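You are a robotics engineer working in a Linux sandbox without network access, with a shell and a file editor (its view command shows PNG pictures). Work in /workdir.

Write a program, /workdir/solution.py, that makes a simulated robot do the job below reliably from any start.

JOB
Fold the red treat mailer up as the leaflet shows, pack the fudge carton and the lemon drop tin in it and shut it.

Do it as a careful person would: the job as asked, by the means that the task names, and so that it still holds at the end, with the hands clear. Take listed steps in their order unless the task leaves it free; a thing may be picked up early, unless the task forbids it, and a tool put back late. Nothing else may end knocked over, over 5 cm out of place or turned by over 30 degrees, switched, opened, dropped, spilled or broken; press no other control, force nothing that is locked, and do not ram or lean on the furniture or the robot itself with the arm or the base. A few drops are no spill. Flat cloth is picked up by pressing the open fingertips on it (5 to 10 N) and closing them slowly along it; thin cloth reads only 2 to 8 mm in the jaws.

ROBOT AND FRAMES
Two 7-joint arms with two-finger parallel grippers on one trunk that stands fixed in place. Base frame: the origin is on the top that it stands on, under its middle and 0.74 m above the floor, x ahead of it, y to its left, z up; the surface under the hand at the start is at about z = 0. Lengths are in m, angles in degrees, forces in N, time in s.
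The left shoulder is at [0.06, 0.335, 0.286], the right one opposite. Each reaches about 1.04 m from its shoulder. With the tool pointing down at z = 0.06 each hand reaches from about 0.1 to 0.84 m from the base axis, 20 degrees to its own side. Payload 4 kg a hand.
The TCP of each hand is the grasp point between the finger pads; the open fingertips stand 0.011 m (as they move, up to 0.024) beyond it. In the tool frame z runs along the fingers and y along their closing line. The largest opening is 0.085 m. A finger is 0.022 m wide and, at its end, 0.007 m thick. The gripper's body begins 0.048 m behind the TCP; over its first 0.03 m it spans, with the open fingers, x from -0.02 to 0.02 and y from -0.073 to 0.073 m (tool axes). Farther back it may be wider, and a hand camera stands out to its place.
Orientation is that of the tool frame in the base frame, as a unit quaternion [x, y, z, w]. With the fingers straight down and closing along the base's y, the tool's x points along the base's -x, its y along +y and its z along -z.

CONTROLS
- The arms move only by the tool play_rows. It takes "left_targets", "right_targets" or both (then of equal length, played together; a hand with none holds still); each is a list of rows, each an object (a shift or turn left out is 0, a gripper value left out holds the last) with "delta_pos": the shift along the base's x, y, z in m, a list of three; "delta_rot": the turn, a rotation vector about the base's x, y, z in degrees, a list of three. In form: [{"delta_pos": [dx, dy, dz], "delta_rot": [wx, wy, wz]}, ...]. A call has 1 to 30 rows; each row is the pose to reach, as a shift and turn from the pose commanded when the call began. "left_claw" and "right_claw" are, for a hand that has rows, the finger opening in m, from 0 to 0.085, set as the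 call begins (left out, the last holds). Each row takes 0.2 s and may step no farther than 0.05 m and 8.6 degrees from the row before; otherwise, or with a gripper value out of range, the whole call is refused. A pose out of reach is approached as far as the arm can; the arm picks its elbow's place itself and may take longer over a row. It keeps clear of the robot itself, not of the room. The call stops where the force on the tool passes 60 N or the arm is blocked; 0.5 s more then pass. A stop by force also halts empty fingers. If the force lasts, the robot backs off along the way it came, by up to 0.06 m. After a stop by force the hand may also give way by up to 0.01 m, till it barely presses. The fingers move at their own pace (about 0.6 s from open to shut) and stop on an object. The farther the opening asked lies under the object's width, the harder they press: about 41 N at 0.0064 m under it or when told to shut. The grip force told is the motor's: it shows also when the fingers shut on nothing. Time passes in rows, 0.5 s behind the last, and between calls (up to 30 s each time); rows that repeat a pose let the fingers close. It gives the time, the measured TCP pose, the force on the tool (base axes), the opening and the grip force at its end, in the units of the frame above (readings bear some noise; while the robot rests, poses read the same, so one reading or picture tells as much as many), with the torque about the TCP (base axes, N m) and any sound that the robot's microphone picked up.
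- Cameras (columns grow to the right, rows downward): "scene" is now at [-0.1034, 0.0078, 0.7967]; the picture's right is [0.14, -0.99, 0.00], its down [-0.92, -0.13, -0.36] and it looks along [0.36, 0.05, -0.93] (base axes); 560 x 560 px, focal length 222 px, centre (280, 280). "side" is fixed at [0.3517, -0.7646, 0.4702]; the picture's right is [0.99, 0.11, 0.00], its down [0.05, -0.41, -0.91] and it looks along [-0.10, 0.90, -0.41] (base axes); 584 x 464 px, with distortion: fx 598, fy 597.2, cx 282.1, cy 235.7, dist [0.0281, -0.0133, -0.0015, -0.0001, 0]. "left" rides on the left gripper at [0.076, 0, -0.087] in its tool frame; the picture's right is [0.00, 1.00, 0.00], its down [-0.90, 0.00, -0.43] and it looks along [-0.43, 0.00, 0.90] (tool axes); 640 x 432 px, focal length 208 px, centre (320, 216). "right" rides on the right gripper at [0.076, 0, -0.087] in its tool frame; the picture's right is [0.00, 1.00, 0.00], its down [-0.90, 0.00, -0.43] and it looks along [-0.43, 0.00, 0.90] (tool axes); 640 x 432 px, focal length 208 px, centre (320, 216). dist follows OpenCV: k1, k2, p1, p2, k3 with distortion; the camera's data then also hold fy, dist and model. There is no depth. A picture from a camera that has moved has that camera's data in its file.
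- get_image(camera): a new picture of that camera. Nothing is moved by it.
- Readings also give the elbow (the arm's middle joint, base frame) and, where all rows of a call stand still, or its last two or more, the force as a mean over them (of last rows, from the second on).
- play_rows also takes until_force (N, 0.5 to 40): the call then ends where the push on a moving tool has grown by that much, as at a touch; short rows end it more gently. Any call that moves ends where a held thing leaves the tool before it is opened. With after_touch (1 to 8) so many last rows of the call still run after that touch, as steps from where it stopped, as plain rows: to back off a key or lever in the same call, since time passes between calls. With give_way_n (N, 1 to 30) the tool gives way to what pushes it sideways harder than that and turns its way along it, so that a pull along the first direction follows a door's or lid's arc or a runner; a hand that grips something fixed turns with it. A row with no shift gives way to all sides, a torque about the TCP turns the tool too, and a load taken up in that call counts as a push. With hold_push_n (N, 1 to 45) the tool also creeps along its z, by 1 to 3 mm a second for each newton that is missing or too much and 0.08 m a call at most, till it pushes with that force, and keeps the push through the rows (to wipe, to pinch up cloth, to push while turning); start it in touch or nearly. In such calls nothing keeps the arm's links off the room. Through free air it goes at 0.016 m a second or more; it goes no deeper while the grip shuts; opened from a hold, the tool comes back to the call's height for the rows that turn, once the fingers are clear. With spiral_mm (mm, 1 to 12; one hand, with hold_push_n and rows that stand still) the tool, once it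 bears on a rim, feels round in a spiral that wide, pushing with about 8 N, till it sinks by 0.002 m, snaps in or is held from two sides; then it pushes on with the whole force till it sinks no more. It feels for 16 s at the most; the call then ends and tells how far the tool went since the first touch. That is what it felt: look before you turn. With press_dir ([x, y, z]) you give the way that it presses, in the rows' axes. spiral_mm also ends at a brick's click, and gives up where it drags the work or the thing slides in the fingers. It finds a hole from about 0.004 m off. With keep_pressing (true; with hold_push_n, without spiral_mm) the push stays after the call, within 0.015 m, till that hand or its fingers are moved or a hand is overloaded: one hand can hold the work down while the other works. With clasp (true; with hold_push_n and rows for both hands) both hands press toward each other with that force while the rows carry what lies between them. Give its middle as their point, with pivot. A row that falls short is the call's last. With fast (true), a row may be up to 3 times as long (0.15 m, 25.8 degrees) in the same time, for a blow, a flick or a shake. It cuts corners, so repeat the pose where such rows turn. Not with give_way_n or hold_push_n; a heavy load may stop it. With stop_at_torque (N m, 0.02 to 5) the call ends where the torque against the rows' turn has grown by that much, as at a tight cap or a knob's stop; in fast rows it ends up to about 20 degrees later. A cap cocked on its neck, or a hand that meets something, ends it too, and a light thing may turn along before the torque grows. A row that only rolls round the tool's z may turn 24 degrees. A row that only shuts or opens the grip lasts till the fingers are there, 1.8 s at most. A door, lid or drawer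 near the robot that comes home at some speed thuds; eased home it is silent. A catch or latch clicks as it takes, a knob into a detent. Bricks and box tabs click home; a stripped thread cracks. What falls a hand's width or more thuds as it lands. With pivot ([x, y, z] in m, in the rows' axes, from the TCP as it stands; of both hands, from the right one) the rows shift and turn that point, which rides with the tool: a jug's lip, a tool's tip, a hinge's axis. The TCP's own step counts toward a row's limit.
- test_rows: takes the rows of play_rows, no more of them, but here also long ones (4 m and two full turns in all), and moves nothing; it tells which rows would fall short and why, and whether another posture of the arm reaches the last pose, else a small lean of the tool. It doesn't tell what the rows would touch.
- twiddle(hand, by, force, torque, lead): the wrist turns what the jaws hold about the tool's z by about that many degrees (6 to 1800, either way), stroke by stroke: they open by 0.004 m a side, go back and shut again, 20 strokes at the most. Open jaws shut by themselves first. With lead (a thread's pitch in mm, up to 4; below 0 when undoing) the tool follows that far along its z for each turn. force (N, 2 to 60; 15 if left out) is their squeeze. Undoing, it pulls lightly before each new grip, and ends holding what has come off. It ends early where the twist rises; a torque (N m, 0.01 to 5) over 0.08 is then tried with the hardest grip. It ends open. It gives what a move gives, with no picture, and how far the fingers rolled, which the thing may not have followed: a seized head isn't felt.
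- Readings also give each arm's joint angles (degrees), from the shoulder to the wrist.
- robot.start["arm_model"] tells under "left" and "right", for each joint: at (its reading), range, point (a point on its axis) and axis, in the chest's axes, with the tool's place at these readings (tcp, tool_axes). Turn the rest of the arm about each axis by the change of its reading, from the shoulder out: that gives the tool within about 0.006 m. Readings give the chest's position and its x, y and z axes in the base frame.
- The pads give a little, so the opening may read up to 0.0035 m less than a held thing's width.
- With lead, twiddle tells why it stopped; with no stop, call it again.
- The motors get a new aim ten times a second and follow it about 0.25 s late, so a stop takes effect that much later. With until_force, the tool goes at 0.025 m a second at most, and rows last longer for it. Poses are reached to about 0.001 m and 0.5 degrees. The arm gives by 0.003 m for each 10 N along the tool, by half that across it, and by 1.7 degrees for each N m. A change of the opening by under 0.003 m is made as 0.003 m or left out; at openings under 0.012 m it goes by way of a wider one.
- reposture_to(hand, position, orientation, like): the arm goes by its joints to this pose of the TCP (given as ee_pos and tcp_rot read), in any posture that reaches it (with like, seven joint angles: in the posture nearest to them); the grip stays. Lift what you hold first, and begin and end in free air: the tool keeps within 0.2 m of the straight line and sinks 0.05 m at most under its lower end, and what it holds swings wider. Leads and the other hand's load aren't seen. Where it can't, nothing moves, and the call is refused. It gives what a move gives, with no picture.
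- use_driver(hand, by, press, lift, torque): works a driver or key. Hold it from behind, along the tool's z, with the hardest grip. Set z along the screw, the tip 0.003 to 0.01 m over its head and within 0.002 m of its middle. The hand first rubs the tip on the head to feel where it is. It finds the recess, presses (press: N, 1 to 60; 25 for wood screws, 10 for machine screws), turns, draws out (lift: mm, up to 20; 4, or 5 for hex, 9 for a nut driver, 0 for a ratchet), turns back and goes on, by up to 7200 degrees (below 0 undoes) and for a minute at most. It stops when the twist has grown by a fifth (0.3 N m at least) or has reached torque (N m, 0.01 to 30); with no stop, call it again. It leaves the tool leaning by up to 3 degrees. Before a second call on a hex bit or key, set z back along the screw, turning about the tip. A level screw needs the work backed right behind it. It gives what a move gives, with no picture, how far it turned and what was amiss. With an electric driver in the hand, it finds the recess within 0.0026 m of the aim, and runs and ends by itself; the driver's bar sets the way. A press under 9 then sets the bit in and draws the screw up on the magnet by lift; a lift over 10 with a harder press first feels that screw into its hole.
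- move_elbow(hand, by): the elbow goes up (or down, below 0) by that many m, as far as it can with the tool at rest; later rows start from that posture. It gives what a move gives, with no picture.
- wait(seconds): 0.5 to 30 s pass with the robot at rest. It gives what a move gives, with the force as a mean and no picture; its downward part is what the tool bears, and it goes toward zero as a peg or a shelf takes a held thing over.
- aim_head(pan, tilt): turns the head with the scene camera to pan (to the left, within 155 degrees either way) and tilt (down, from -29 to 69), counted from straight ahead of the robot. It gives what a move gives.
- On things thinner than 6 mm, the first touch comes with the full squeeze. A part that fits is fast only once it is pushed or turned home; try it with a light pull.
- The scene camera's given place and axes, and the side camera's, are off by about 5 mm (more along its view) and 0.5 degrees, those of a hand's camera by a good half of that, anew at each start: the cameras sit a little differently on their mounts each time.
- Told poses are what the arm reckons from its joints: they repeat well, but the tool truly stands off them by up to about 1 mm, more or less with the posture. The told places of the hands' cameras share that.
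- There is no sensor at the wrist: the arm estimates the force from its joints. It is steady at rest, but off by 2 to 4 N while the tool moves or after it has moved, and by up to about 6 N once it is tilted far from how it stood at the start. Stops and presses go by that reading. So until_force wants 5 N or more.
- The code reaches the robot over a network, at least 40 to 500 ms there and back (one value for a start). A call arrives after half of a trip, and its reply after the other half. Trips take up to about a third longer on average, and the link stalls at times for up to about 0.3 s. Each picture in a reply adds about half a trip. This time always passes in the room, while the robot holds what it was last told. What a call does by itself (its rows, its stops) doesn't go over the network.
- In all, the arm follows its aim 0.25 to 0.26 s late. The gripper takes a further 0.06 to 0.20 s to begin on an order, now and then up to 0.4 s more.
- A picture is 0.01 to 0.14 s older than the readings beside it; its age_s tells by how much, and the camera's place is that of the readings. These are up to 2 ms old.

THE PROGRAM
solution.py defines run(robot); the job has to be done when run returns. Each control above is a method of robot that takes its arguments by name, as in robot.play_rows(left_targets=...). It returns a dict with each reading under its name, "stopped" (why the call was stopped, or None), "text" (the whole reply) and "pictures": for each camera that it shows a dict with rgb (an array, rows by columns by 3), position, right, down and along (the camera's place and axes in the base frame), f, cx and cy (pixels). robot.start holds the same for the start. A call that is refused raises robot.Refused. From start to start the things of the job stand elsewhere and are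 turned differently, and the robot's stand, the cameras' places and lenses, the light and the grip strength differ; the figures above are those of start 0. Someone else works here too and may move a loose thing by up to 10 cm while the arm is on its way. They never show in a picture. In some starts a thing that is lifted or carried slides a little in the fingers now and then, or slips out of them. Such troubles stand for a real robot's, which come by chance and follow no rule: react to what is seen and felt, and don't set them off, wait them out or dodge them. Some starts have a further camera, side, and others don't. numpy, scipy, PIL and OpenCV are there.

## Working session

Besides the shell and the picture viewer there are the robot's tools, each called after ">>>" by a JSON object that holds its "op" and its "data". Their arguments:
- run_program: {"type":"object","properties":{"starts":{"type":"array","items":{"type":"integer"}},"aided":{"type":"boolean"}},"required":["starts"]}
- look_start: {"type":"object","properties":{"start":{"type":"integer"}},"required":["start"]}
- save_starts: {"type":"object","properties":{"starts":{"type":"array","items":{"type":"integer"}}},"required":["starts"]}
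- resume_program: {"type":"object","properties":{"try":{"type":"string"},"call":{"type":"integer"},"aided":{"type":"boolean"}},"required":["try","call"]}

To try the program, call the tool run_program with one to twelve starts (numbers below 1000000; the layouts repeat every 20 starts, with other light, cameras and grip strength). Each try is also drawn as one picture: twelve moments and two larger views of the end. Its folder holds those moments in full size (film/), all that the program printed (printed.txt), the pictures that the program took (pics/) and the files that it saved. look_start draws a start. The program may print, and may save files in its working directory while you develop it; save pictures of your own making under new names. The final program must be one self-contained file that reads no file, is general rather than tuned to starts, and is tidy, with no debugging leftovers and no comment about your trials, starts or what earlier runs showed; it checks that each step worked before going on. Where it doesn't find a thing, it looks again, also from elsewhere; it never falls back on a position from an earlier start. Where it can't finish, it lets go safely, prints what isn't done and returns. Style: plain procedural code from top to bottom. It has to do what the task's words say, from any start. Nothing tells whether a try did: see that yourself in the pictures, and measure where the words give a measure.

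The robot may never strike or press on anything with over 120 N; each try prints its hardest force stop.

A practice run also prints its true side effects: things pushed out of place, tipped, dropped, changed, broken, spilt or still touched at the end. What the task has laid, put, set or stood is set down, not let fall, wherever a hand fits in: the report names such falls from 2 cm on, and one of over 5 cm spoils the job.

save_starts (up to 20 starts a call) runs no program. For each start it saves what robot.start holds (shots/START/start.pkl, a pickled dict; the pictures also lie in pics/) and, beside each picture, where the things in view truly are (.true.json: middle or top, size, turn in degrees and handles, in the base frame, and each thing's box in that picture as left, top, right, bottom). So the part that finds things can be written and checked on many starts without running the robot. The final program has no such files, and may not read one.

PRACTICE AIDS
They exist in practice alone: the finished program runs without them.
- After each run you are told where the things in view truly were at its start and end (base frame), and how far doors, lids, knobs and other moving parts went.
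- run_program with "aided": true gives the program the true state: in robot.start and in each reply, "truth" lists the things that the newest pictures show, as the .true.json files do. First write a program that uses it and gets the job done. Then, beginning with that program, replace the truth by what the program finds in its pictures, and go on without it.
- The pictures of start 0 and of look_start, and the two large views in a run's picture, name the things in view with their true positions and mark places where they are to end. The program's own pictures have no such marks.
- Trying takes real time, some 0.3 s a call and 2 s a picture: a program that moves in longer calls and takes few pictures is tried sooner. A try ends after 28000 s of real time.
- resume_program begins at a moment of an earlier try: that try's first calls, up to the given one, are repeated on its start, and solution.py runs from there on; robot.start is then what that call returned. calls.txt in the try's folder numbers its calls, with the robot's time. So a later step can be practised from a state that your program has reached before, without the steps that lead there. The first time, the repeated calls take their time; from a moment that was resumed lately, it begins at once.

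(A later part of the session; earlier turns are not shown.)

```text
truly, at the end (base frame, m): red treat mailer middle [0.396, -0.013, 0.002], turned -180.0 degrees; fudge carton middle [0.425, -0.033, 0.012], turned -178.0 degrees; red treat mailer inside top [0.396, -0.017, 0.003], turned -180.0 degrees; lemon drop tin middle [0.345, -0.014, 0.012], turned -171.0 degrees; red treat mailer right wall top middle [0.306, -0.013, 0.059], turned to 91.3 degrees (shut 90.0, open 0.0); red treat mailer back wall middle [0.396, -0.064, 0.031], turned to 91.2 degrees (shut 90.0, open 0.0); red treat mailer lid middle [0.396, -0.013, 0.057], turned to 91.5 degrees (shut 90.0, open 0.0); red treat mailer right back ear middle [0.306, -0.041, 0.029], turned to 89.4 degrees (shut 90.0, open 0.0); red treat mailer right lid wing middle [0.314, -0.014, 0.036], turned to 91.0 degrees (shut 90.0, open 0.0); red treat mailer front wall middle [0.396, 0.039, 0.03], turned to 89.3 degrees (shut 90.0, open 0.0); red treat mailer tuck flap middle [0.396, 0.036, 0.029], turned to 88.1 degrees (shut 90.0, open 0.0); red treat mailer right inner wall middle [0.31, -0.013, 0.031], turned to 88.0 degrees (shut 90.0, open 0.0); red treat mailer right front ear middle [0.306, 0.016, 0.029], turned to 89.4 degrees (shut 90.0, open 0.0); red treat mailer right outer wall middle [0.302, -0.013, 0.031], turned to 89.5 degrees (shut 90.0, open 0.0); red treat mailer left wall top middle [0.486, -0.013, 0.059], turned to 92.6 degrees (shut 90.0, open 0.0); red treat mailer left back ear middle [0.486, -0.041, 0.029], turned to 89.5 degrees (shut 90.0, open 0.0)
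truly, parts that move: red treat mailer right lid wing turns from 90 (shut) to 0 (open) degrees: 0 at the start, -1.2 to 160.5 on the way, 91 at the end; red treat mailer right back ear turns from 90 (shut) to 0 (open) degrees: 0 at the start, -6.7 to 147.1 on the way, 89.4 at the end; red treat mailer lid turns from 90 (shut) to 0 (open) degrees: -0 at the start, -17.6 to 91.5 on the way, 91.5 at the end; red treat mailer tuck flap turns from 90 (shut) to 0 (open) degrees: -0 at the start, -0.7 to 118.8 on the way, 88.1 at the end; red treat mailer back wall turns from 90 (shut) to 0 (open) degrees: -0 at the start, -0 to 139.3 on the way, 91.2 at the end; red treat mailer right outer wall turns from 90 (shut) to 0 (open) degrees: -0 at the start, -0.1 to 90.5 on the way, 89.5 at the end; red treat mailer right wall top turns from 90 (shut) to 0 (open) degrees: -0 at the start, -0.7 to 98.7 on the way, 91.3 at the end; red treat mailer right inner wall turns from 90 (shut) to 0 (open) degrees: -0 at the start, -0 to 110 on the way, 88 at the end
The mailer is folded, packed and shut.

start 673: the program ran to its end; ended at 197 s after 122 calls; force stops 0; side effects: none; picture: runs/093_start673/film.png
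truly, at the start (base frame, m): red treat mailer middle [0.36, -0.087, 0.002], turned -29.0 degrees; fudge carton middle [0.44, -0.376, 0.009], turned -93.0 degrees; red treat mailer inside top [0.362, -0.084, 0.003], turned -29.0 degrees; lemon drop tin middle [0.256, -0.338, 0.009], turned -63.0 degrees; red treat mailer back wall middle [0.399, -0.017, 0.002], turned to -0.0 degrees (shut 90.0, open 0.0); red treat mailer lid middle [0.438, 0.052, 0.002], turned to -0.0 degrees (shut 90.0, open 0.0); red treat mailer left back ear middle [0.3, 0.037, 0.002], turned to 0.0 degrees (shut 90.0, open 0.0); red treat mailer left lid wing middle [0.348, 0.103, 0.002], turned to 0.0 degrees (shut 90.0, open 0.0); red treat mailer left outer wall middle [0.253, -0.027, 0.002], turned to -0.0 degrees (shut 90.0, open 0.0); red treat mailer right back ear middle [0.497, -0.073, 0.002], turned to 0.0 degrees (shut 90.0, open 0.0); red treat mailer left wall top middle [0.225, -0.011, 0.002], turned to -0.0 degrees (shut 90.0, open 0.0); red treat mailer right lid wing middle [0.528, 0.002, 0.002], turned to 0.0 degrees (shut 90.0, open 0.0); red treat mailer tuck flap middle [0.475, 0.118, 0.002], turned to -0.0 degrees (shut 90.0, open 0.0); red treat mailer front wall middle [0.321, -0.157, 0.002], turned to 0.0 degrees (shut 90.0, open 0.0); red treat mailer right outer wall middle [0.467, -0.147, 0.002], turned to -0.0 degrees (shut 90.0, open 0.0); red treat mailer left inner wall middle [0.197, 0.004, 0.002], turned to -0.0 degrees (shut 90.0, open 0.0)
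truly, at the end (base frame, m): red treat mailer middle [0.3, -0.177, 0.002], turned 17.0 degrees; fudge carton middle [0.44, -0.376, 0.009], turned -93.0 degrees; red treat mailer inside top [0.298, -0.173, 0.003], turned 17.0 degrees; lemon drop tin middle [0.335, -0.32, 0.009], turned -59.0 degrees; red treat mailer tuck flap middle [0.248, -0.011, 0.134], turned to 30.6 degrees (shut 90.0, open 0.0); red treat mailer right lid wing middle [0.359, -0.022, 0.076], turned to 1.4 degrees (shut 90.0, open 0.0); red treat mailer right front ear middle [0.424, -0.199, 0.029], turned to -12.8 degrees (shut 90.0, open 0.0); red treat mailer right inner wall middle [0.477, -0.121, 0.002], turned to 0.1 degrees (shut 90.0, open 0.0); red treat mailer right back ear middle [0.385, -0.075, 0.021], turned to 1.0 degrees (shut 90.0, open 0.0); red treat mailer right wall top middle [0.447, -0.13, 0.002], turned to -0.0 degrees (shut 90.0, open 0.0); red treat mailer lid middle [0.261, -0.052, 0.076], turned to 0.5 degrees (shut 90.0, open 0.0); red treat mailer right outer wall middle [0.416, -0.14, 0.002], turned to -0.0 degrees (shut 90.0, open 0.0); mailer leaflet middle [0.694, -0.149, 0.133], turned -90.0 degrees; red treat mailer front wall middle [0.315, -0.227, 0.03], turned to 86.5 degrees (shut 90.0, open 0.0); red treat mailer back wall middle [0.278, -0.107, 0.021], turned to 43.0 degrees (shut 90.0, open 0.0); red treat mailer left lid wing middle [0.162, -0.083, 0.076], turned to 0.1 degrees (shut 90.0, open 0.0)
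truly, parts that move: red treat mailer back wall turns from 90 (shut) to 0 (open) degrees: -0 at the start, -0 to 91.2 on the way, 43 at the end; red treat mailer lid turns from 90 (shut) to 0 (open) degrees: -0 at the start, -0 to 7.4 on the way, 0.5 at the end; red treat mailer left back ear turns from 90 (shut) to 0 (open) degrees: 0 at the start, 0 to 0.1 on the way, 0.1 at the end; red treat mailer left lid wing turns from 90 (shut) to 0 (open) degrees: 0 at the start, 0 to 0.2 on the way, 0.1 at the end; red treat mailer left outer wall turns from 90 (shut) to 0 (open) degrees: -0 at the start, -0 to -0 on the way, 0 at the end; red treat mailer right back ear turns from 90 (shut) to 0 (open) degrees: 0 at the start, 0 to 1 on the way, 1 at the end; red treat mailer left wall top turns from 90 (shut) to 0 (open) degrees: -0 at the start, -0 to -0 on the way, -0 at the end; red treat mailer right lid wing turns from 90 (shut) to 0 (open) degrees: 0 at the start, 0 to 1.4 on the way, 1.4 at the end
Stopped because the left hand does not get to its place. Not done: folding the mailer up, packing the carton and the tin, shutting the lid.

start 694: the program ran to its end; ended at 772 s after 411 calls; force stops 0; side effects: none; picture: runs/093_start694/film.png
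truly, at the start (base frame, m): red treat mailer middle [0.362, -0.13, 0.002], turned 122.0 degrees; fudge carton middle [0.378, -0.386, 0.009], turned -95.0 degrees; red treat mailer inside top [0.359, -0.132, 0.003], turned 122.0 degrees; lemon drop tin middle [0.223, -0.417, 0.009], turned 44.0 degrees; mailer leaflet middle [0.639, -0.118, 0.133], turned -92.0 degrees; red treat mailer front wall middle [0.43, -0.087, 0.002], turned to 0.0 degrees (shut 90.0, open 0.0); red treat mailer left front ear middle [0.489, -0.183, 0.002], turned to -0.0 degrees (shut 90.0, open 0.0); red treat mailer right front ear middle [0.369, 0.007, 0.002], turned to -0.0 degrees (shut 90.0, open 0.0); red treat mailer left outer wall middle [0.428, -0.234, 0.002], turned to -0.0 degrees (shut 90.0, open 0.0); red treat mailer left wall top middle [0.445, -0.261, 0.002], turned to -0.0 degrees (shut 90.0, open 0.0); red treat mailer right outer wall middle [0.297, -0.027, 0.002], turned to -0.0 degrees (shut 90.0, open 0.0); red treat mailer left inner wall middle [0.462, -0.287, 0.002], turned to -0.0 degrees (shut 90.0, open 0.0); red treat mailer left lid wing middle [0.282, -0.303, 0.002], turned to 0.0 degrees (shut 90.0, open 0.0); red treat mailer right wall top middle [0.279, 0.001, 0.002], turned to -0.0 degrees (shut 90.0, open 0.0); red treat mailer left back ear middle [0.355, -0.267, 0.002], turned to 0.0 degrees (shut 90.0, open 0.0); red treat mailer back wall middle [0.294, -0.173, 0.002], turned to -0.0 degrees (shut 90.0, open 0.0)
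truly, at the end (base frame, m): red treat mailer middle [0.394, -0.014, 0.002], turned -180.0 degrees; fudge carton middle [0.423, -0.031, 0.012], turned -180.0 degrees; red treat mailer inside top [0.394, -0.018, 0.003], turned -180.0 degrees; lemon drop tin middle [0.341, -0.012, 0.012], turned 64.0 degrees; red treat mailer right wall top middle [0.304, -0.014, 0.059], turned to 91.2 degrees (shut 90.0, open 0.0); red treat mailer back wall middle [0.394, -0.065, 0.031], turned to 91.2 degrees (shut 90.0, open 0.0); red treat mailer lid middle [0.394, -0.015, 0.057], turned to 91.5 degrees (shut 90.0, open 0.0); red treat mailer right lid wing middle [0.313, -0.015, 0.036], turned to 92.2 degrees (shut 90.0, open 0.0); red treat mailer front wall middle [0.394, 0.038, 0.03], turned to 89.3 degrees (shut 90.0, open 0.0); red treat mailer tuck flap middle [0.394, 0.035, 0.029], turned to 88.1 degrees (shut 90.0, open 0.0); red treat mailer right inner wall middle [0.308, -0.014, 0.031], turned to 88.1 degrees (shut 90.0, open 0.0); red treat mailer right outer wall middle [0.301, -0.014, 0.031], turned to 89.5 degrees (shut 90.0, open 0.0); red treat mailer left wall top middle [0.484, -0.014, 0.059], turned to 92.5 degrees (shut 90.0, open 0.0); red treat mailer left back ear middle [0.484, -0.043, 0.029], turned to 89.5 degrees (shut 90.0, open 0.0); red treat mailer left lid wing middle [0.476, -0.015, 0.036], turned to 88.9 degrees (shut 90.0, open 0.0); red treat mailer left inner wall middle [0.48, -0.014, 0.031], turned to 86.8 degrees (shut 90.0, open 0.0)
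truly, parts that move: red treat mailer front wall turns from 90 (shut) to 0 (open) degrees: 0 at the start, 0 to 146.5 on the way, 89.3 at the end; red treat mailer left front ear turns from 90 (shut) to 0 (open) degrees: -0 at the start, -27.9 to 161.5 on the way, 89.4 at the end; red treat mailer right front ear turns from 90 (shut) to 0 (open) degrees: -0 at the start, -27.9 to 161.5 on the way, 89.4 at the end; red treat mailer left outer wall turns from 90 (shut) to 0 (open) degrees: -0 at the start, -0 to 90.5 on the way, 89.5 at the end; red treat mailer left wall top turns from 90 (shut) to 0 (open) degrees: -0 at the start, -0 to 98.5 on the way, 92.5 at the end; red treat mailer right outer wall turns from 90 (shut) to 0 (open) degrees: -0 at the start, -0.4 to 90.5 on the way, 89.5 at the end; red treat mailer left inner wall turns from 90 (shut) to 0 (open) degrees: -0 at the start, -0 to 110.9 on the way, 86.8 at the end; red treat mailer left lid wing turns from 90 (shut) to 0 (open) degrees: 0 at the start, -0.1 to 156.7 on the way, 88.9 at the end
The mailer is folded, packed and shut.

start 715: the program ran to its end; ended at 629 s after 398 calls; force stops 0; side effects: none; picture: runs/093_start715/film.png
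truly, at the start (base frame, m): red treat mailer middle [0.331, 0.129, 0.002], turned -166.0 degrees; fudge carton middle [0.215, -0.122, 0.009], turned 36.0 degrees; red treat mailer inside top [0.332, 0.125, 0.003], turned -166.0 degrees; lemon drop tin middle [0.554, -0.109, 0.009], turned -11.0 degrees; red treat mailer tuck flap middle [0.387, -0.099, 0.002], turned to -0.0 degrees (shut 90.0, open 0.0); red treat mailer lid middle [0.369, -0.026, 0.002], turned to -0.0 degrees (shut 90.0, open 0.0); red treat mailer left lid wing middle [0.47, -0.002, 0.002], turned to 0.0 degrees (shut 90.0, open 0.0); red treat mailer left front ear middle [0.421, 0.232, 0.002], turned to -0.0 degrees (shut 90.0, open 0.0); red treat mailer front wall middle [0.312, 0.207, 0.002], turned to 0.0 degrees (shut 90.0, open 0.0); red treat mailer right lid wing middle [0.269, -0.051, 0.002], turned to 0.0 degrees (shut 90.0, open 0.0); red treat mailer back wall middle [0.351, 0.05, 0.002], turned to -0.0 degrees (shut 90.0, open 0.0); red treat mailer left outer wall middle [0.45, 0.158, 0.002], turned to -0.0 degrees (shut 90.0, open 0.0); red treat mailer left back ear middle [0.459, 0.079, 0.002], turned to 0.0 degrees (shut 90.0, open 0.0); red treat mailer left wall top middle [0.482, 0.166, 0.002], turned to -0.0 degrees (shut 90.0, open 0.0); red treat mailer left inner wall middle [0.512, 0.173, 0.002], turned to -0.0 degrees (shut 90.0, open 0.0); red treat mailer right back ear middle [0.241, 0.025, 0.002], turned to 0.0 degrees (shut 90.0, open 0.0)
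truly, at the end (base frame, m): red treat mailer middle [0.395, -0.013, 0.002], turned 180.0 degrees; fudge carton middle [0.424, -0.029, 0.012], turned -1.0 degrees; red treat mailer inside top [0.395, -0.017, 0.003], turned 180.0 degrees; red treat mailer right wall top middle [0.305, -0.013, 0.059], turned to 91.3 degrees (shut 90.0, open 0.0); red treat mailer back wall middle [0.395, -0.064, 0.031], turned to 91.2 degrees (shut 90.0, open 0.0); red treat mailer lid middle [0.395, -0.013, 0.057], turned to 91.5 degrees (shut 90.0, open 0.0); red treat mailer right back ear middle [0.305, -0.041, 0.029], turned to 89.4 degrees (shut 90.0, open 0.0); red treat mailer right lid wing middle [0.314, -0.014, 0.036], turned to 90.9 degrees (shut 90.0, open 0.0); red treat mailer front wall middle [0.396, 0.039, 0.03], turned to 89.2 degrees (shut 90.0, open 0.0); red treat mailer tuck flap middle [0.396, 0.036, 0.029], turned to 88.1 degrees (shut 90.0, open 0.0); red treat mailer right inner wall middle [0.309, -0.013, 0.031], turned to 88.0 degrees (shut 90.0, open 0.0); red treat mailer right front ear middle [0.305, 0.017, 0.029], turned to 89.4 degrees (shut 90.0, open 0.0); red treat mailer right outer wall middle [0.302, -0.013, 0.031], turned to 89.5 degrees (shut 90.0, open 0.0); red treat mailer left wall top middle [0.486, -0.013, 0.059], turned to 92.2 degrees (shut 90.0, open 0.0); red treat mailer left back ear middle [0.485, -0.042, 0.029], turned to 89.5 degrees (shut 90.0, open 0.0); red treat mailer left lid wing middle [0.477, -0.014, 0.036], turned to 90.3 degrees (shut 90.0, open 0.0)
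truly, parts that move: red treat mailer tuck flap turns from 90 (shut) to 0 (open) degrees: -0 at the start, -2.8 to 118.9 on the way, 88.1 at the end; red treat mailer lid turns from 90 (shut) to 0 (open) degrees: -0 at the start, -17.7 to 91.5 on the way, 91.5 at the end; red treat mailer left lid wing turns from 90 (shut) to 0 (open) degrees: 0 at the start, 0 to 160.2 on the way, 90.3 at the end; red treat mailer left front ear turns from 90 (shut) to 0 (open) degrees: -0 at the start, -27.9 to 161.7 on the way, 89.4 at the end; red treat mailer front wall turns from 90 (shut) to 0 (open) degrees: 0 at the start, 0 to 146.5 on the way, 89.2 at the end; red treat mailer right lid wing turns from 90 (shut) to 0 (open) degrees: 0 at the start, -0.7 to 161.1 on the way, 90.9 at the end; red treat mailer back wall turns from 90 (shut) to 0 (open) degrees: -0 at the start, -0 to 140.4 on the way, 91.2 at the end; red treat mailer left outer wall turns from 90 (shut) to 0 (open) degrees: -0 at the start, -0 to 90.5 on the way, 89.5 at the end
The mailer is folded, packed and shut.

start 736: the program ran to its end; ended at 592 s after 386 calls; force stops 0; side effects: none; picture: runs/093_start736/film.png
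truly, at the start (base frame, m): red treat mailer middle [0.237, -0.101, 0.002], turned -118.0 degrees; fudge carton middle [0.433, -0.335, 0.009], turned 150.0 degrees; red treat mailer inside top [0.241, -0.103, 0.003], turned -118.0 degrees; lemon drop tin middle [0.207, -0.329, 0.009], turned 12.0 degrees; red treat mailer left back ear middle [0.36, -0.04, 0.002], turned to 0.0 degrees (shut 90.0, open 0.0); red treat mailer left lid wing middle [0.427, -0.086, 0.002], turned to 0.0 degrees (shut 90.0, open 0.0); red treat mailer left outer wall middle [0.296, 0.007, 0.002], turned to -0.0 degrees (shut 90.0, open 0.0); red treat mailer left wall top middle [0.311, 0.035, 0.002], turned to -0.0 degrees (shut 90.0, open 0.0); red treat mailer back wall middle [0.308, -0.139, 0.002], turned to -0.0 degrees (shut 90.0, open 0.0); red treat mailer left inner wall middle [0.326, 0.063, 0.002], turned to -0.0 degrees (shut 90.0, open 0.0); red treat mailer lid middle [0.378, -0.177, 0.002], turned to -0.0 degrees (shut 90.0, open 0.0); mailer leaflet middle [0.627, -0.094, 0.133], turned -93.0 degrees; red treat mailer left front ear middle [0.221, 0.036, 0.002], turned to -0.0 degrees (shut 90.0, open 0.0); red treat mailer tuck flap middle [0.444, -0.212, 0.002], turned to -0.0 degrees (shut 90.0, open 0.0); red treat mailer front wall middle [0.167, -0.063, 0.002], turned to 0.0 degrees (shut 90.0, open 0.0); red treat mailer right lid wing middle [0.329, -0.268, 0.002], turned to 0.0 degrees (shut 90.0, open 0.0)
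truly, at the end (base frame, m): red treat mailer middle [0.395, -0.015, 0.002], turned 180.0 degrees; fudge carton middle [0.421, -0.031, 0.012], turned 179.0 degrees; red treat mailer inside top [0.395, -0.019, 0.003], turned 180.0 degrees; lemon drop tin middle [0.347, -0.014, 0.012], turned 9.0 degrees; red treat mailer right wall top middle [0.305, -0.014, 0.059], turned to 91.3 degrees (shut 90.0, open 0.0); red treat mailer back wall middle [0.395, -0.066, 0.031], turned to 91.2 degrees (shut 90.0, open 0.0); red treat mailer lid middle [0.395, -0.015, 0.057], turned to 91.5 degrees (shut 90.0, open 0.0); red treat mailer right back ear middle [0.305, -0.043, 0.029], turned to 89.4 degrees (shut 90.0, open 0.0); red treat mailer right lid wing middle [0.313, -0.015, 0.036], turned to 90.7 degrees (shut 90.0, open 0.0); red treat mailer front wall middle [0.395, 0.037, 0.03], turned to 89.3 degrees (shut 90.0, open 0.0); red treat mailer tuck flap middle [0.395, 0.034, 0.029], turned to 88.1 degrees (shut 90.0, open 0.0); red treat mailer right inner wall middle [0.309, -0.014, 0.031], turned to 88.0 degrees (shut 90.0, open 0.0); red treat mailer right front ear middle [0.305, 0.015, 0.029], turned to 89.4 degrees (shut 90.0, open 0.0); red treat mailer right outer wall middle [0.301, -0.014, 0.031], turned to 89.5 degrees (shut 90.0, open 0.0); red treat mailer left wall top middle [0.485, -0.016, 0.059], turned to 92.0 degrees (shut 90.0, open 0.0); red treat mailer left back ear middle [0.485, -0.044, 0.029], turned to 89.4 degrees (shut 90.0, open 0.0)
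truly, parts that move: red treat mailer left back ear turns from 90 (shut) to 0 (open) degrees: 0 at the start, -6.8 to 146.9 on the way, 89.4 at the end; red treat mailer left lid wing turns from 90 (shut) to 0 (open) degrees: 0 at the start, 0 to 160.2 on the way, 90.2 at the end; red treat mailer left outer wall turns from 90 (shut) to 0 (open) degrees: -0 at the start, -0 to 90.4 on the way, 89.5 at the end; red treat mailer left wall top turns from 90 (shut) to 0 (open) degrees: -0 at the start, -0 to 99 on the way, 92 at the end; red treat mailer back wall turns from 90 (shut) to 0 (open) degrees: -0 at the start, -0 to 139.4 on the way, 91.2 at the end; red treat mailer left inner wall turns from 90 (shut) to 0 (open) degrees: -0 at the start, -0 to 110.8 on the way, 87.3 at the end; red treat mailer lid turns from 90 (shut) to 0 (open) degrees: -0 at the start, -19 to 91.5 on the way, 91.5 at the end; red treat mailer left front ear turns from 90 (shut) to 0 (open) degrees: -0 at the start, -27.9 to 160 on the way, 89.4 at the end
The mailer is folded, packed and shut.

start 757: the program ran to its end; ended at 621 s after 395 calls; force stops 0; side effects: none; picture: runs/093_start757/film.png
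truly, at the start (base frame, m): red treat mailer middle [0.271, 0.098, 0.002], turned -82.0 degrees; fudge carton middle [0.256, -0.17, 0.009], turned -50.0 degrees; red treat mailer inside top [0.275, 0.098, 0.003], turned -82.0 degrees; lemon drop tin middle [0.398, -0.135, 0.009], turned 88.0 degrees; red treat mailer lid middle [0.428, 0.12, 0.002], turned to -0.0 degrees (shut 90.0, open 0.0); red treat mailer left lid wing middle [0.414, 0.222, 0.002], turned to 0.0 degrees (shut 90.0, open 0.0); red treat mailer tuck flap middle [0.503, 0.131, 0.002], turned to -0.0 degrees (shut 90.0, open 0.0); red treat mailer back wall middle [0.35, 0.109, 0.002], turned to -0.0 degrees (shut 90.0, open 0.0); red treat mailer left back ear middle [0.333, 0.22, 0.002], turned to 0.0 degrees (shut 90.0, open 0.0); mailer leaflet middle [0.692, 0.151, 0.133], turned -88.0 degrees; red treat mailer right lid wing middle [0.443, 0.018, 0.002], turned to 0.0 degrees (shut 90.0, open 0.0); red treat mailer right inner wall middle [0.297, -0.087, 0.002], turned to -0.0 degrees (shut 90.0, open 0.0); red treat mailer right back ear middle [0.365, -0.002, 0.002], turned to 0.0 degrees (shut 90.0, open 0.0); red treat mailer left outer wall middle [0.253, 0.219, 0.002], turned to -0.0 degrees (shut 90.0, open 0.0); red treat mailer right wall top middle [0.292, -0.056, 0.002], turned to -0.0 degrees (shut 90.0, open 0.0); red treat mailer left wall top middle [0.249, 0.251, 0.002], turned to -0.0 degrees (shut 90.0, open 0.0)
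truly, at the end (base frame, m): red treat mailer middle [0.397, -0.013, 0.002], turned -180.0 degrees; fudge carton middle [0.425, -0.03, 0.012], turned 1.0 degrees; red treat mailer inside top [0.397, -0.017, 0.003], turned -180.0 degrees; lemon drop tin middle [0.344, -0.012, 0.012], turned 60.0 degrees; red treat mailer right wall top middle [0.306, -0.014, 0.059], turned to 91.6 degrees (shut 90.0, open 0.0); red treat mailer back wall middle [0.397, -0.064, 0.031], turned to 91.2 degrees (shut 90.0, open 0.0); red treat mailer lid middle [0.397, -0.014, 0.057], turned to 91.5 degrees (shut 90.0, open 0.0); red treat mailer right back ear middle [0.307, -0.042, 0.029], turned to 89.4 degrees (shut 90.0, open 0.0); red treat mailer right lid wing middle [0.314, -0.015, 0.036], turned to 89.1 degrees (shut 90.0, open 0.0); red treat mailer front wall middle [0.396, 0.039, 0.03], turned to 89.3 degrees (shut 90.0, open 0.0); red treat mailer tuck flap middle [0.396, 0.036, 0.029], turned to 88.0 degrees (shut 90.0, open 0.0); red treat mailer right inner wall middle [0.31, -0.014, 0.031], turned to 87.7 degrees (shut 90.0, open 0.0); red treat mailer right outer wall middle [0.303, -0.014, 0.031], turned to 89.5 degrees (shut 90.0, open 0.0); red treat mailer right front ear middle [0.306, 0.016, 0.029], turned to 89.4 degrees (shut 90.0, open 0.0); red treat mailer left wall top middle [0.487, -0.013, 0.059], turned to 91.8 degrees (shut 90.0, open 0.0); red treat mailer left back ear middle [0.487, -0.041, 0.029], turned to 89.5 degrees (shut 90.0, open 0.0)
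truly, parts that move: red treat mailer lid turns from 90 (shut) to 0 (open) degrees: -0 at the start, -17.7 to 91.5 on the way, 91.5 at the end; red treat mailer left lid wing turns from 90 (shut) to 0 (open) degrees: 0 at the start, -0.2 to 158.2 on the way, 89.1 at the end; red treat mailer tuck flap turns from 90 (shut) to 0 (open) degrees: -0 at the start, -2.1 to 116.9 on the way, 88 at the end; red treat mailer back wall turns from 90 (shut) to 0 (open) degrees: -0 at the start, -0 to 139.3 on the way, 91.2 at the end; red treat mailer left back ear turns from 90 (shut) to 0 (open) degrees: 0 at the start, -6.7 to 148.3 on the way, 89.5 at the end; red treat mailer right lid wing turns from 90 (shut) to 0 (open) degrees: 0 at the start, -0.7 to 157.9 on the way, 89.1 at the end; red treat mailer right inner wall turns from 90 (shut) to 0 (open) degrees: -0 at the start, -0 to 99.1 on the way, 87.7 at the end; red treat mailer right back ear turns from 90 (shut) to 0 (open) degrees: 0 at the start, -6.7 to 144 on the way, 89.4 at the end
The mailer is folded, packed and shut.

start 778: the program ran to its end; ended at 645 s after 411 calls; force stops 0; side effects: none; picture: runs/093_start778/film.png
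truly, at the start (base frame, m): red treat mailer middle [0.546, 0.045, 0.002], turned 155.0 degrees; fudge carton middle [0.248, -0.135, 0.009], turned -148.0 degrees; red treat mailer inside top [0.545, 0.042, 0.003], turned 155.0 degrees; lemon drop tin middle [0.225, 0.217, 0.009], turned 30.0 degrees; mailer leaflet middle [0.48, -0.33, 0.133], turned 180.0 degrees; red treat mailer tuck flap middle [0.448, -0.168, 0.002], turned to -0.0 degrees (shut 90.0, open 0.0); red treat mailer lid middle [0.48, -0.099, 0.002], turned to -0.0 degrees (shut 90.0, open 0.0); red treat mailer right lid wing middle [0.386, -0.056, 0.002], turned to 0.0 degrees (shut 90.0, open 0.0); red treat mailer back wall middle [0.513, -0.028, 0.002], turned to -0.0 degrees (shut 90.0, open 0.0); red treat mailer left lid wing middle [0.573, -0.143, 0.002], turned to 0.0 degrees (shut 90.0, open 0.0); red treat mailer right back ear middle [0.411, 0.021, 0.002], turned to 0.0 degrees (shut 90.0, open 0.0); red treat mailer left back ear middle [0.615, -0.073, 0.002], turned to 0.0 degrees (shut 90.0, open 0.0); red treat mailer right front ear middle [0.477, 0.164, 0.002], turned to -0.0 degrees (shut 90.0, open 0.0); red treat mailer right outer wall middle [0.435, 0.097, 0.002], turned to -0.0 degrees (shut 90.0, open 0.0); red treat mailer right inner wall middle [0.377, 0.124, 0.002], turned to -0.0 degrees (shut 90.0, open 0.0); red treat mailer right wall top middle [0.406, 0.11, 0.002], turned to -0.0 degrees (shut 90.0, open 0.0)
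truly, at the end (base frame, m): red treat mailer middle [0.427, 0.076, 0.002], turned 0.0 degrees; fudge carton middle [0.454, 0.091, 0.012], turned 180.0 degrees; red treat mailer inside top [0.427, 0.08, 0.003], turned 0.0 degrees; lemon drop tin middle [0.375, 0.072, 0.012], turned 80.0 degrees; red treat mailer left wall top middle [0.337, 0.076, 0.06], turned to 90.5 degrees (shut 90.0, open 0.0); red treat mailer left back ear middle [0.337, 0.104, 0.029], turned to 89.4 degrees (shut 90.0, open 0.0); red treat mailer left lid wing middle [0.345, 0.077, 0.036], turned to 89.0 degrees (shut 90.0, open 0.0); red treat mailer lid middle [0.427, 0.076, 0.057], turned to 91.5 degrees (shut 90.0, open 0.0); red treat mailer left inner wall middle [0.341, 0.076, 0.031], turned to 88.8 degrees (shut 90.0, open 0.0); red treat mailer left outer wall middle [0.334, 0.076, 0.031], turned to 89.5 degrees (shut 90.0, open 0.0); red treat mailer back wall middle [0.427, 0.126, 0.031], turned to 91.2 degrees (shut 90.0, open 0.0); red treat mailer left front ear middle [0.337, 0.047, 0.029], turned to 89.4 degrees (shut 90.0, open 0.0); red treat mailer tuck flap middle [0.427, 0.027, 0.029], turned to 88.0 degrees (shut 90.0, open 0.0); red treat mailer front wall middle [0.427, 0.024, 0.03], turned to 89.3 degrees (shut 90.0, open 0.0); red treat mailer right wall top middle [0.517, 0.075, 0.06], turned to 90.8 degrees (shut 90.0, open 0.0); mailer leaflet middle [0.48, -0.33, 0.133], turned 180.0 degrees
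truly, parts that move: red treat mailer tuck flap turns from 90 (shut) to 0 (open) degrees: -0 at the start, -0.8 to 117 on the way, 88 at the end; red treat mailer lid turns from 90 (shut) to 0 (open) degrees: -0 at the start, -19.2 to 91.5 on the way, 91.5 at the end; red treat mailer right lid wing turns from 90 (shut) to 0 (open) degrees: 0 at the start, -0.5 to 159.7 on the way, 90.2 at the end; red treat mailer back wall turns from 90 (shut) to 0 (open) degrees: -0 at the start, -0 to 140.6 on the way, 91.2 at the end; red treat mailer left lid wing turns from 90 (shut) to 0 (open) degrees: 0 at the start, -0.7 to 157.7 on the way, 89 at the end; red treat mailer right back ear turns from 90 (shut) to 0 (open) degrees: 0 at the start, -9.2 to 146.7 on the way, 89.4 at the end; red treat mailer left back ear turns from 90 (shut) to 0 (open) degrees: 0 at the start, -9.2 to 147.1 on the way, 89.4 at the end; red treat mailer right front ear turns from 90 (shut) to 0 (open) degrees: -0 at the start, -26.9 to 162.9 on the way, 89.4 at the end
The mailer is folded, packed and shut.

start 799: the program ran to its end; ended at 749 s after 390 calls; force stops 0; side effects: none; picture: runs/093_start799/film.png
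truly, at the start (base frame, m): red treat mailer middle [0.181, 0.139, 0.002], turned -87.0 degrees; fudge carton middle [0.376, -0.255, 0.009], turned -32.0 degrees; red treat mailer inside top [0.185, 0.139, 0.003], turned -87.0 degrees; lemon drop tin middle [0.5, 0.014, 0.009], turned -55.0 degrees; red treat mailer left lid wing middle [0.334, 0.251, 0.002], turned to 0.0 degrees (shut 90.0, open 0.0); mailer leaflet middle [0.685, 0.237, 0.133], turned -93.0 degrees; red treat mailer tuck flap middle [0.415, 0.153, 0.002], turned to -0.0 degrees (shut 90.0, open 0.0); red treat mailer lid middle [0.34, 0.148, 0.002], turned to -0.0 degrees (shut 90.0, open 0.0); red treat mailer left back ear middle [0.253, 0.256, 0.002], turned to 0.0 degrees (shut 90.0, open 0.0); red treat mailer right lid wing middle [0.346, 0.045, 0.002], turned to 0.0 degrees (shut 90.0, open 0.0); red treat mailer back wall middle [0.261, 0.144, 0.002], turned to -0.0 degrees (shut 90.0, open 0.0); red treat mailer right back ear middle [0.266, 0.031, 0.002], turned to 0.0 degrees (shut 90.0, open 0.0); red treat mailer right inner wall middle [0.192, -0.047, 0.002], turned to -0.0 degrees (shut 90.0, open 0.0); red treat mailer left wall top middle [0.172, 0.294, 0.002], turned to -0.0 degrees (shut 90.0, open 0.0); red treat mailer left inner wall middle [0.17, 0.325, 0.002], turned to -0.0 degrees (shut 90.0, open 0.0); red treat mailer left outer wall middle [0.174, 0.261, 0.002], turned to -0.0 degrees (shut 90.0, open 0.0)
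truly, at the end (base frame, m): red treat mailer middle [0.393, -0.013, 0.002], turned 180.0 degrees; fudge carton middle [0.423, -0.026, 0.012], turned -1.0 degrees; red treat mailer inside top [0.393, -0.017, 0.003], turned 180.0 degrees; lemon drop tin middle [0.343, -0.011, 0.012], turned -93.0 degrees; red treat mailer right wall top middle [0.303, -0.013, 0.06], turned to 90.8 degrees (shut 90.0, open 0.0); red treat mailer back wall middle [0.393, -0.064, 0.031], turned to 91.2 degrees (shut 90.0, open 0.0); red treat mailer lid middle [0.393, -0.014, 0.057], turned to 91.5 degrees (shut 90.0, open 0.0); red treat mailer right back ear middle [0.303, -0.041, 0.029], turned to 89.4 degrees (shut 90.0, open 0.0); red treat mailer right lid wing middle [0.312, -0.014, 0.036], turned to 92.9 degrees (shut 90.0, open 0.0); red treat mailer front wall middle [0.393, 0.038, 0.03], turned to 89.3 degrees (shut 90.0, open 0.0); red treat mailer tuck flap middle [0.393, 0.035, 0.029], turned to 88.1 degrees (shut 90.0, open 0.0); red treat mailer right inner wall middle [0.307, -0.013, 0.031], turned to 88.5 degrees (shut 90.0, open 0.0); red treat mailer right front ear middle [0.303, 0.016, 0.029], turned to 89.4 degrees (shut 90.0, open 0.0); red treat mailer right outer wall middle [0.3, -0.013, 0.031], turned to 89.5 degrees (shut 90.0, open 0.0); red treat mailer left wall top middle [0.483, -0.014, 0.059], turned to 91.7 degrees (shut 90.0, open 0.0); red treat mailer left back ear middle [0.483, -0.042, 0.029], turned to 89.5 degrees (shut 90.0, open 0.0)
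truly, parts that move: red treat mailer left lid wing turns from 90 (shut) to 0 (open) degrees: 0 at the start, 0 to 159.2 on the way, 90.2 at the end; red treat mailer tuck flap turns from 90 (shut) to 0 (open) degrees: -0 at the start, -4.2 to 117.1 on the way, 88.1 at the end; red treat mailer lid turns from 90 (shut) to 0 (open) degrees: -0 at the start, -18.1 to 91.5 on the way, 91.5 at the end; red treat mailer left back ear turns from 90 (shut) to 0 (open) degrees: 0 at the start, -8.9 to 148.1 on the way, 89.5 at the end; red treat mailer right lid wing turns from 90 (shut) to 0 (open) degrees: 0 at the start, -0.9 to 163.4 on the way, 92.9 at the end; red treat mailer back wall turns from 90 (shut) to 0 (open) degrees: -0 at the start, -0 to 140.4 on the way, 91.2 at the end; red treat mailer right back ear turns from 90 (shut) to 0 (open) degrees: 0 at the start, -8.9 to 147.3 on the way, 89.4 at the end; red treat mailer right inner wall turns from 90 (shut) to 0 (open) degrees: -0 at the start, -0 to 110.8 on the way, 88.5 at the end
The mailer is folded, packed and shut.
```

```bash
cd /workdir
sed -n 78,125p runs/093_start673/calls.txt | paste - - - - ; ls runs/093_start673/pics | grep png | tail -14 | tr '\n' ' '; ls runs/093_start673/film | tr '\n' ' '; ls runs/093_start715/pics | grep 'right.png' | tail -12 | tr '\n' ' '; sed -n 108,170p dev/p5_fold.py
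```

```text
78 125.3 s reposture_to	79 127.0 s play_rows	80 128.3 s play_rows	81 131.9 s play_rows
82 133.6 s play_rows	83 139.2 s play_rows	84 141.1 s play_rows	85 142.1 s play_rows
86 146.6 s play_rows	87 148.6 s play_rows	88 150.0 s play_rows	89 151.6 s play_rows
90 153.0 s play_rows	91 154.7 s play_rows	92 156.4 s play_rows	93 160.2 s play_rows
94 160.2 s get_image	95 160.3 s get_image	96 160.4 s get_image	97 160.5 s get_image
98 162.8 s play_rows	99 169.9 s play_rows	100 176.4 s play_rows	101 178.6 s play_rows
102 181.0 s play_rows	103 181.1 s get_image	104 181.2 s get_image	105 181.3 s get_image
106 181.4 s get_image	107 182.7 s play_rows	108 183.4 s play_rows	109 183.5 s get_image
110 183.6 s get_image	111 183.7 s get_image	112 184.0 s get_image	113 184.1 s get_image
114 184.2 s get_image	115 184.3 s get_image	116 185.9 s play_rows	117 186.9 s play_rows
118 187.8 s play_rows	119 189.2 s play_rows	120 192.1 s play_rows	121 193.5 s play_rows
122 196.6 s play_rows			
113_scene.png 114_left.png 115_right.png 123_scene.png 124_scene.png 125_left.png 126_right.png 129_scene.png 130_left.png 131_right.png 132_scene.png 133_scene.png 134_left.png 135_right.png 00_0s.png 01_26s.png 02_41s.png 03_52s.png 04_69s.png 05_94s.png 06_100s.png 07_127s.png 08_155s.png 09_181s.png 10_183s.png 11_197s.png 334_right.png 337_right.png 348_right.png 349_right.png 352_right.png 363_right.png 364_right.png 369_right.png 387_right.png 398_right.png 404_right.png 425_right.png 
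def drawing_pose(angle):
    """The left hand on the tuck flap, with back wall and lid in line at this angle to the table."""
    crease = np.array([51.4, CARD / 2]) + np.interp(angle, [0, 30], [157.7, 157.0]) * unit(angle)
    tilt = np.interp(angle, [0, 45, 96], [90, 92, 98])
    y, z = crease + 18.5 * unit(tilt)
    return at("left", (-30, y, z), 0, (0, 90 - tilt))


def draw_back_wall():
    """By the tuck flap, draw lid and back wall upright and let them back; gives whether they then stay ajar."""
    hold = hold_pose("right", (36, 5), -90, 30)
    fly({"right": over("right", raised(hold, 150), 160)})
    set_elbow("right", 300)
    fly({"right": [raised(hold, 20)]})
    press("right", hold, 34)
    fly({"left": [at("left", (-30, 222, 66), 0, jaws=0), at("left", (-30, 222, 20), 0)]}, jaws={"left": 85})
    go("left", [at("left", (-30, 209.1, 20), 0)], 40.0, jaws=0, pause=0.8)
    note("gripped", opening("left"))
    if not holds_card("left"):
        set_jaws("left", 85)
        return False
    go("left", [drawing_pose(angle) for angle in np.linspace(0, 96, 15)], 110.0, pause=2.0)
    note("drawn", err())
    go("left", [drawing_pose(angle) for angle in np.linspace(90, 46, 7)], 120.0)
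    note("eased", err())

    # Left to itself the blank would now tip over, so the right hand takes up its next hold first.
    hold = hold_pose("right", (192, 0), 0, 0, jaws=70)
    fly({"right": over("right", raised(hold, 12), 110)}, jaws={"right": 70})
    press("right", hold, 44)
    go("left", [drawing_pose(36)], 80.0)
    set_jaws("left", 85)
    fly({"left": [raised(state["pose"]["left"], 60), at("left", (65, 250, 200), 90, (0, 20))]})
    state["folds"].update(tuck=30)
    measure_fold("back", look("scene"), range(0, 55, 5))
    locate("back")
    return state["folds"]["back"] > 24


def fold_back_wall():
    """Push the wall on from behind, far past upright, so that it springs back to nearly upright."""
    for attempt in range(3):
        raise_tuck()
        if draw_back_wall():
            break
    else:
        raise GiveUp("the back wall does not come up")
    hinge = np.array([76.0, 51.4])
    for attempt in range(3):
        fly({"left": [flap_pose("left", hinge, 90, (190, 90), 40), flap_pose("left", hinge, 90, (125, 30), 54)]},
            jaws={"left": 0})
        way = [behind_flap("left", hinge, 90, 58, angle, np.interp(angle, [80, 137], [54, 35]))
               for angle in np.linspace(45, 144, 12)]
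        go("left", way, 70.0, pause=10.0)
        note("swung", err())
        fly({"left": way[-3:3:-2] + [flap_pose("left", hinge, 90, (95, 70), 45)]}, 120.0)
        state["folds"].update(back=80)
        if check_fold("back") >= 60:
            return
        locate("back")
    raise GiveUp("the back wall does not stay up")
```

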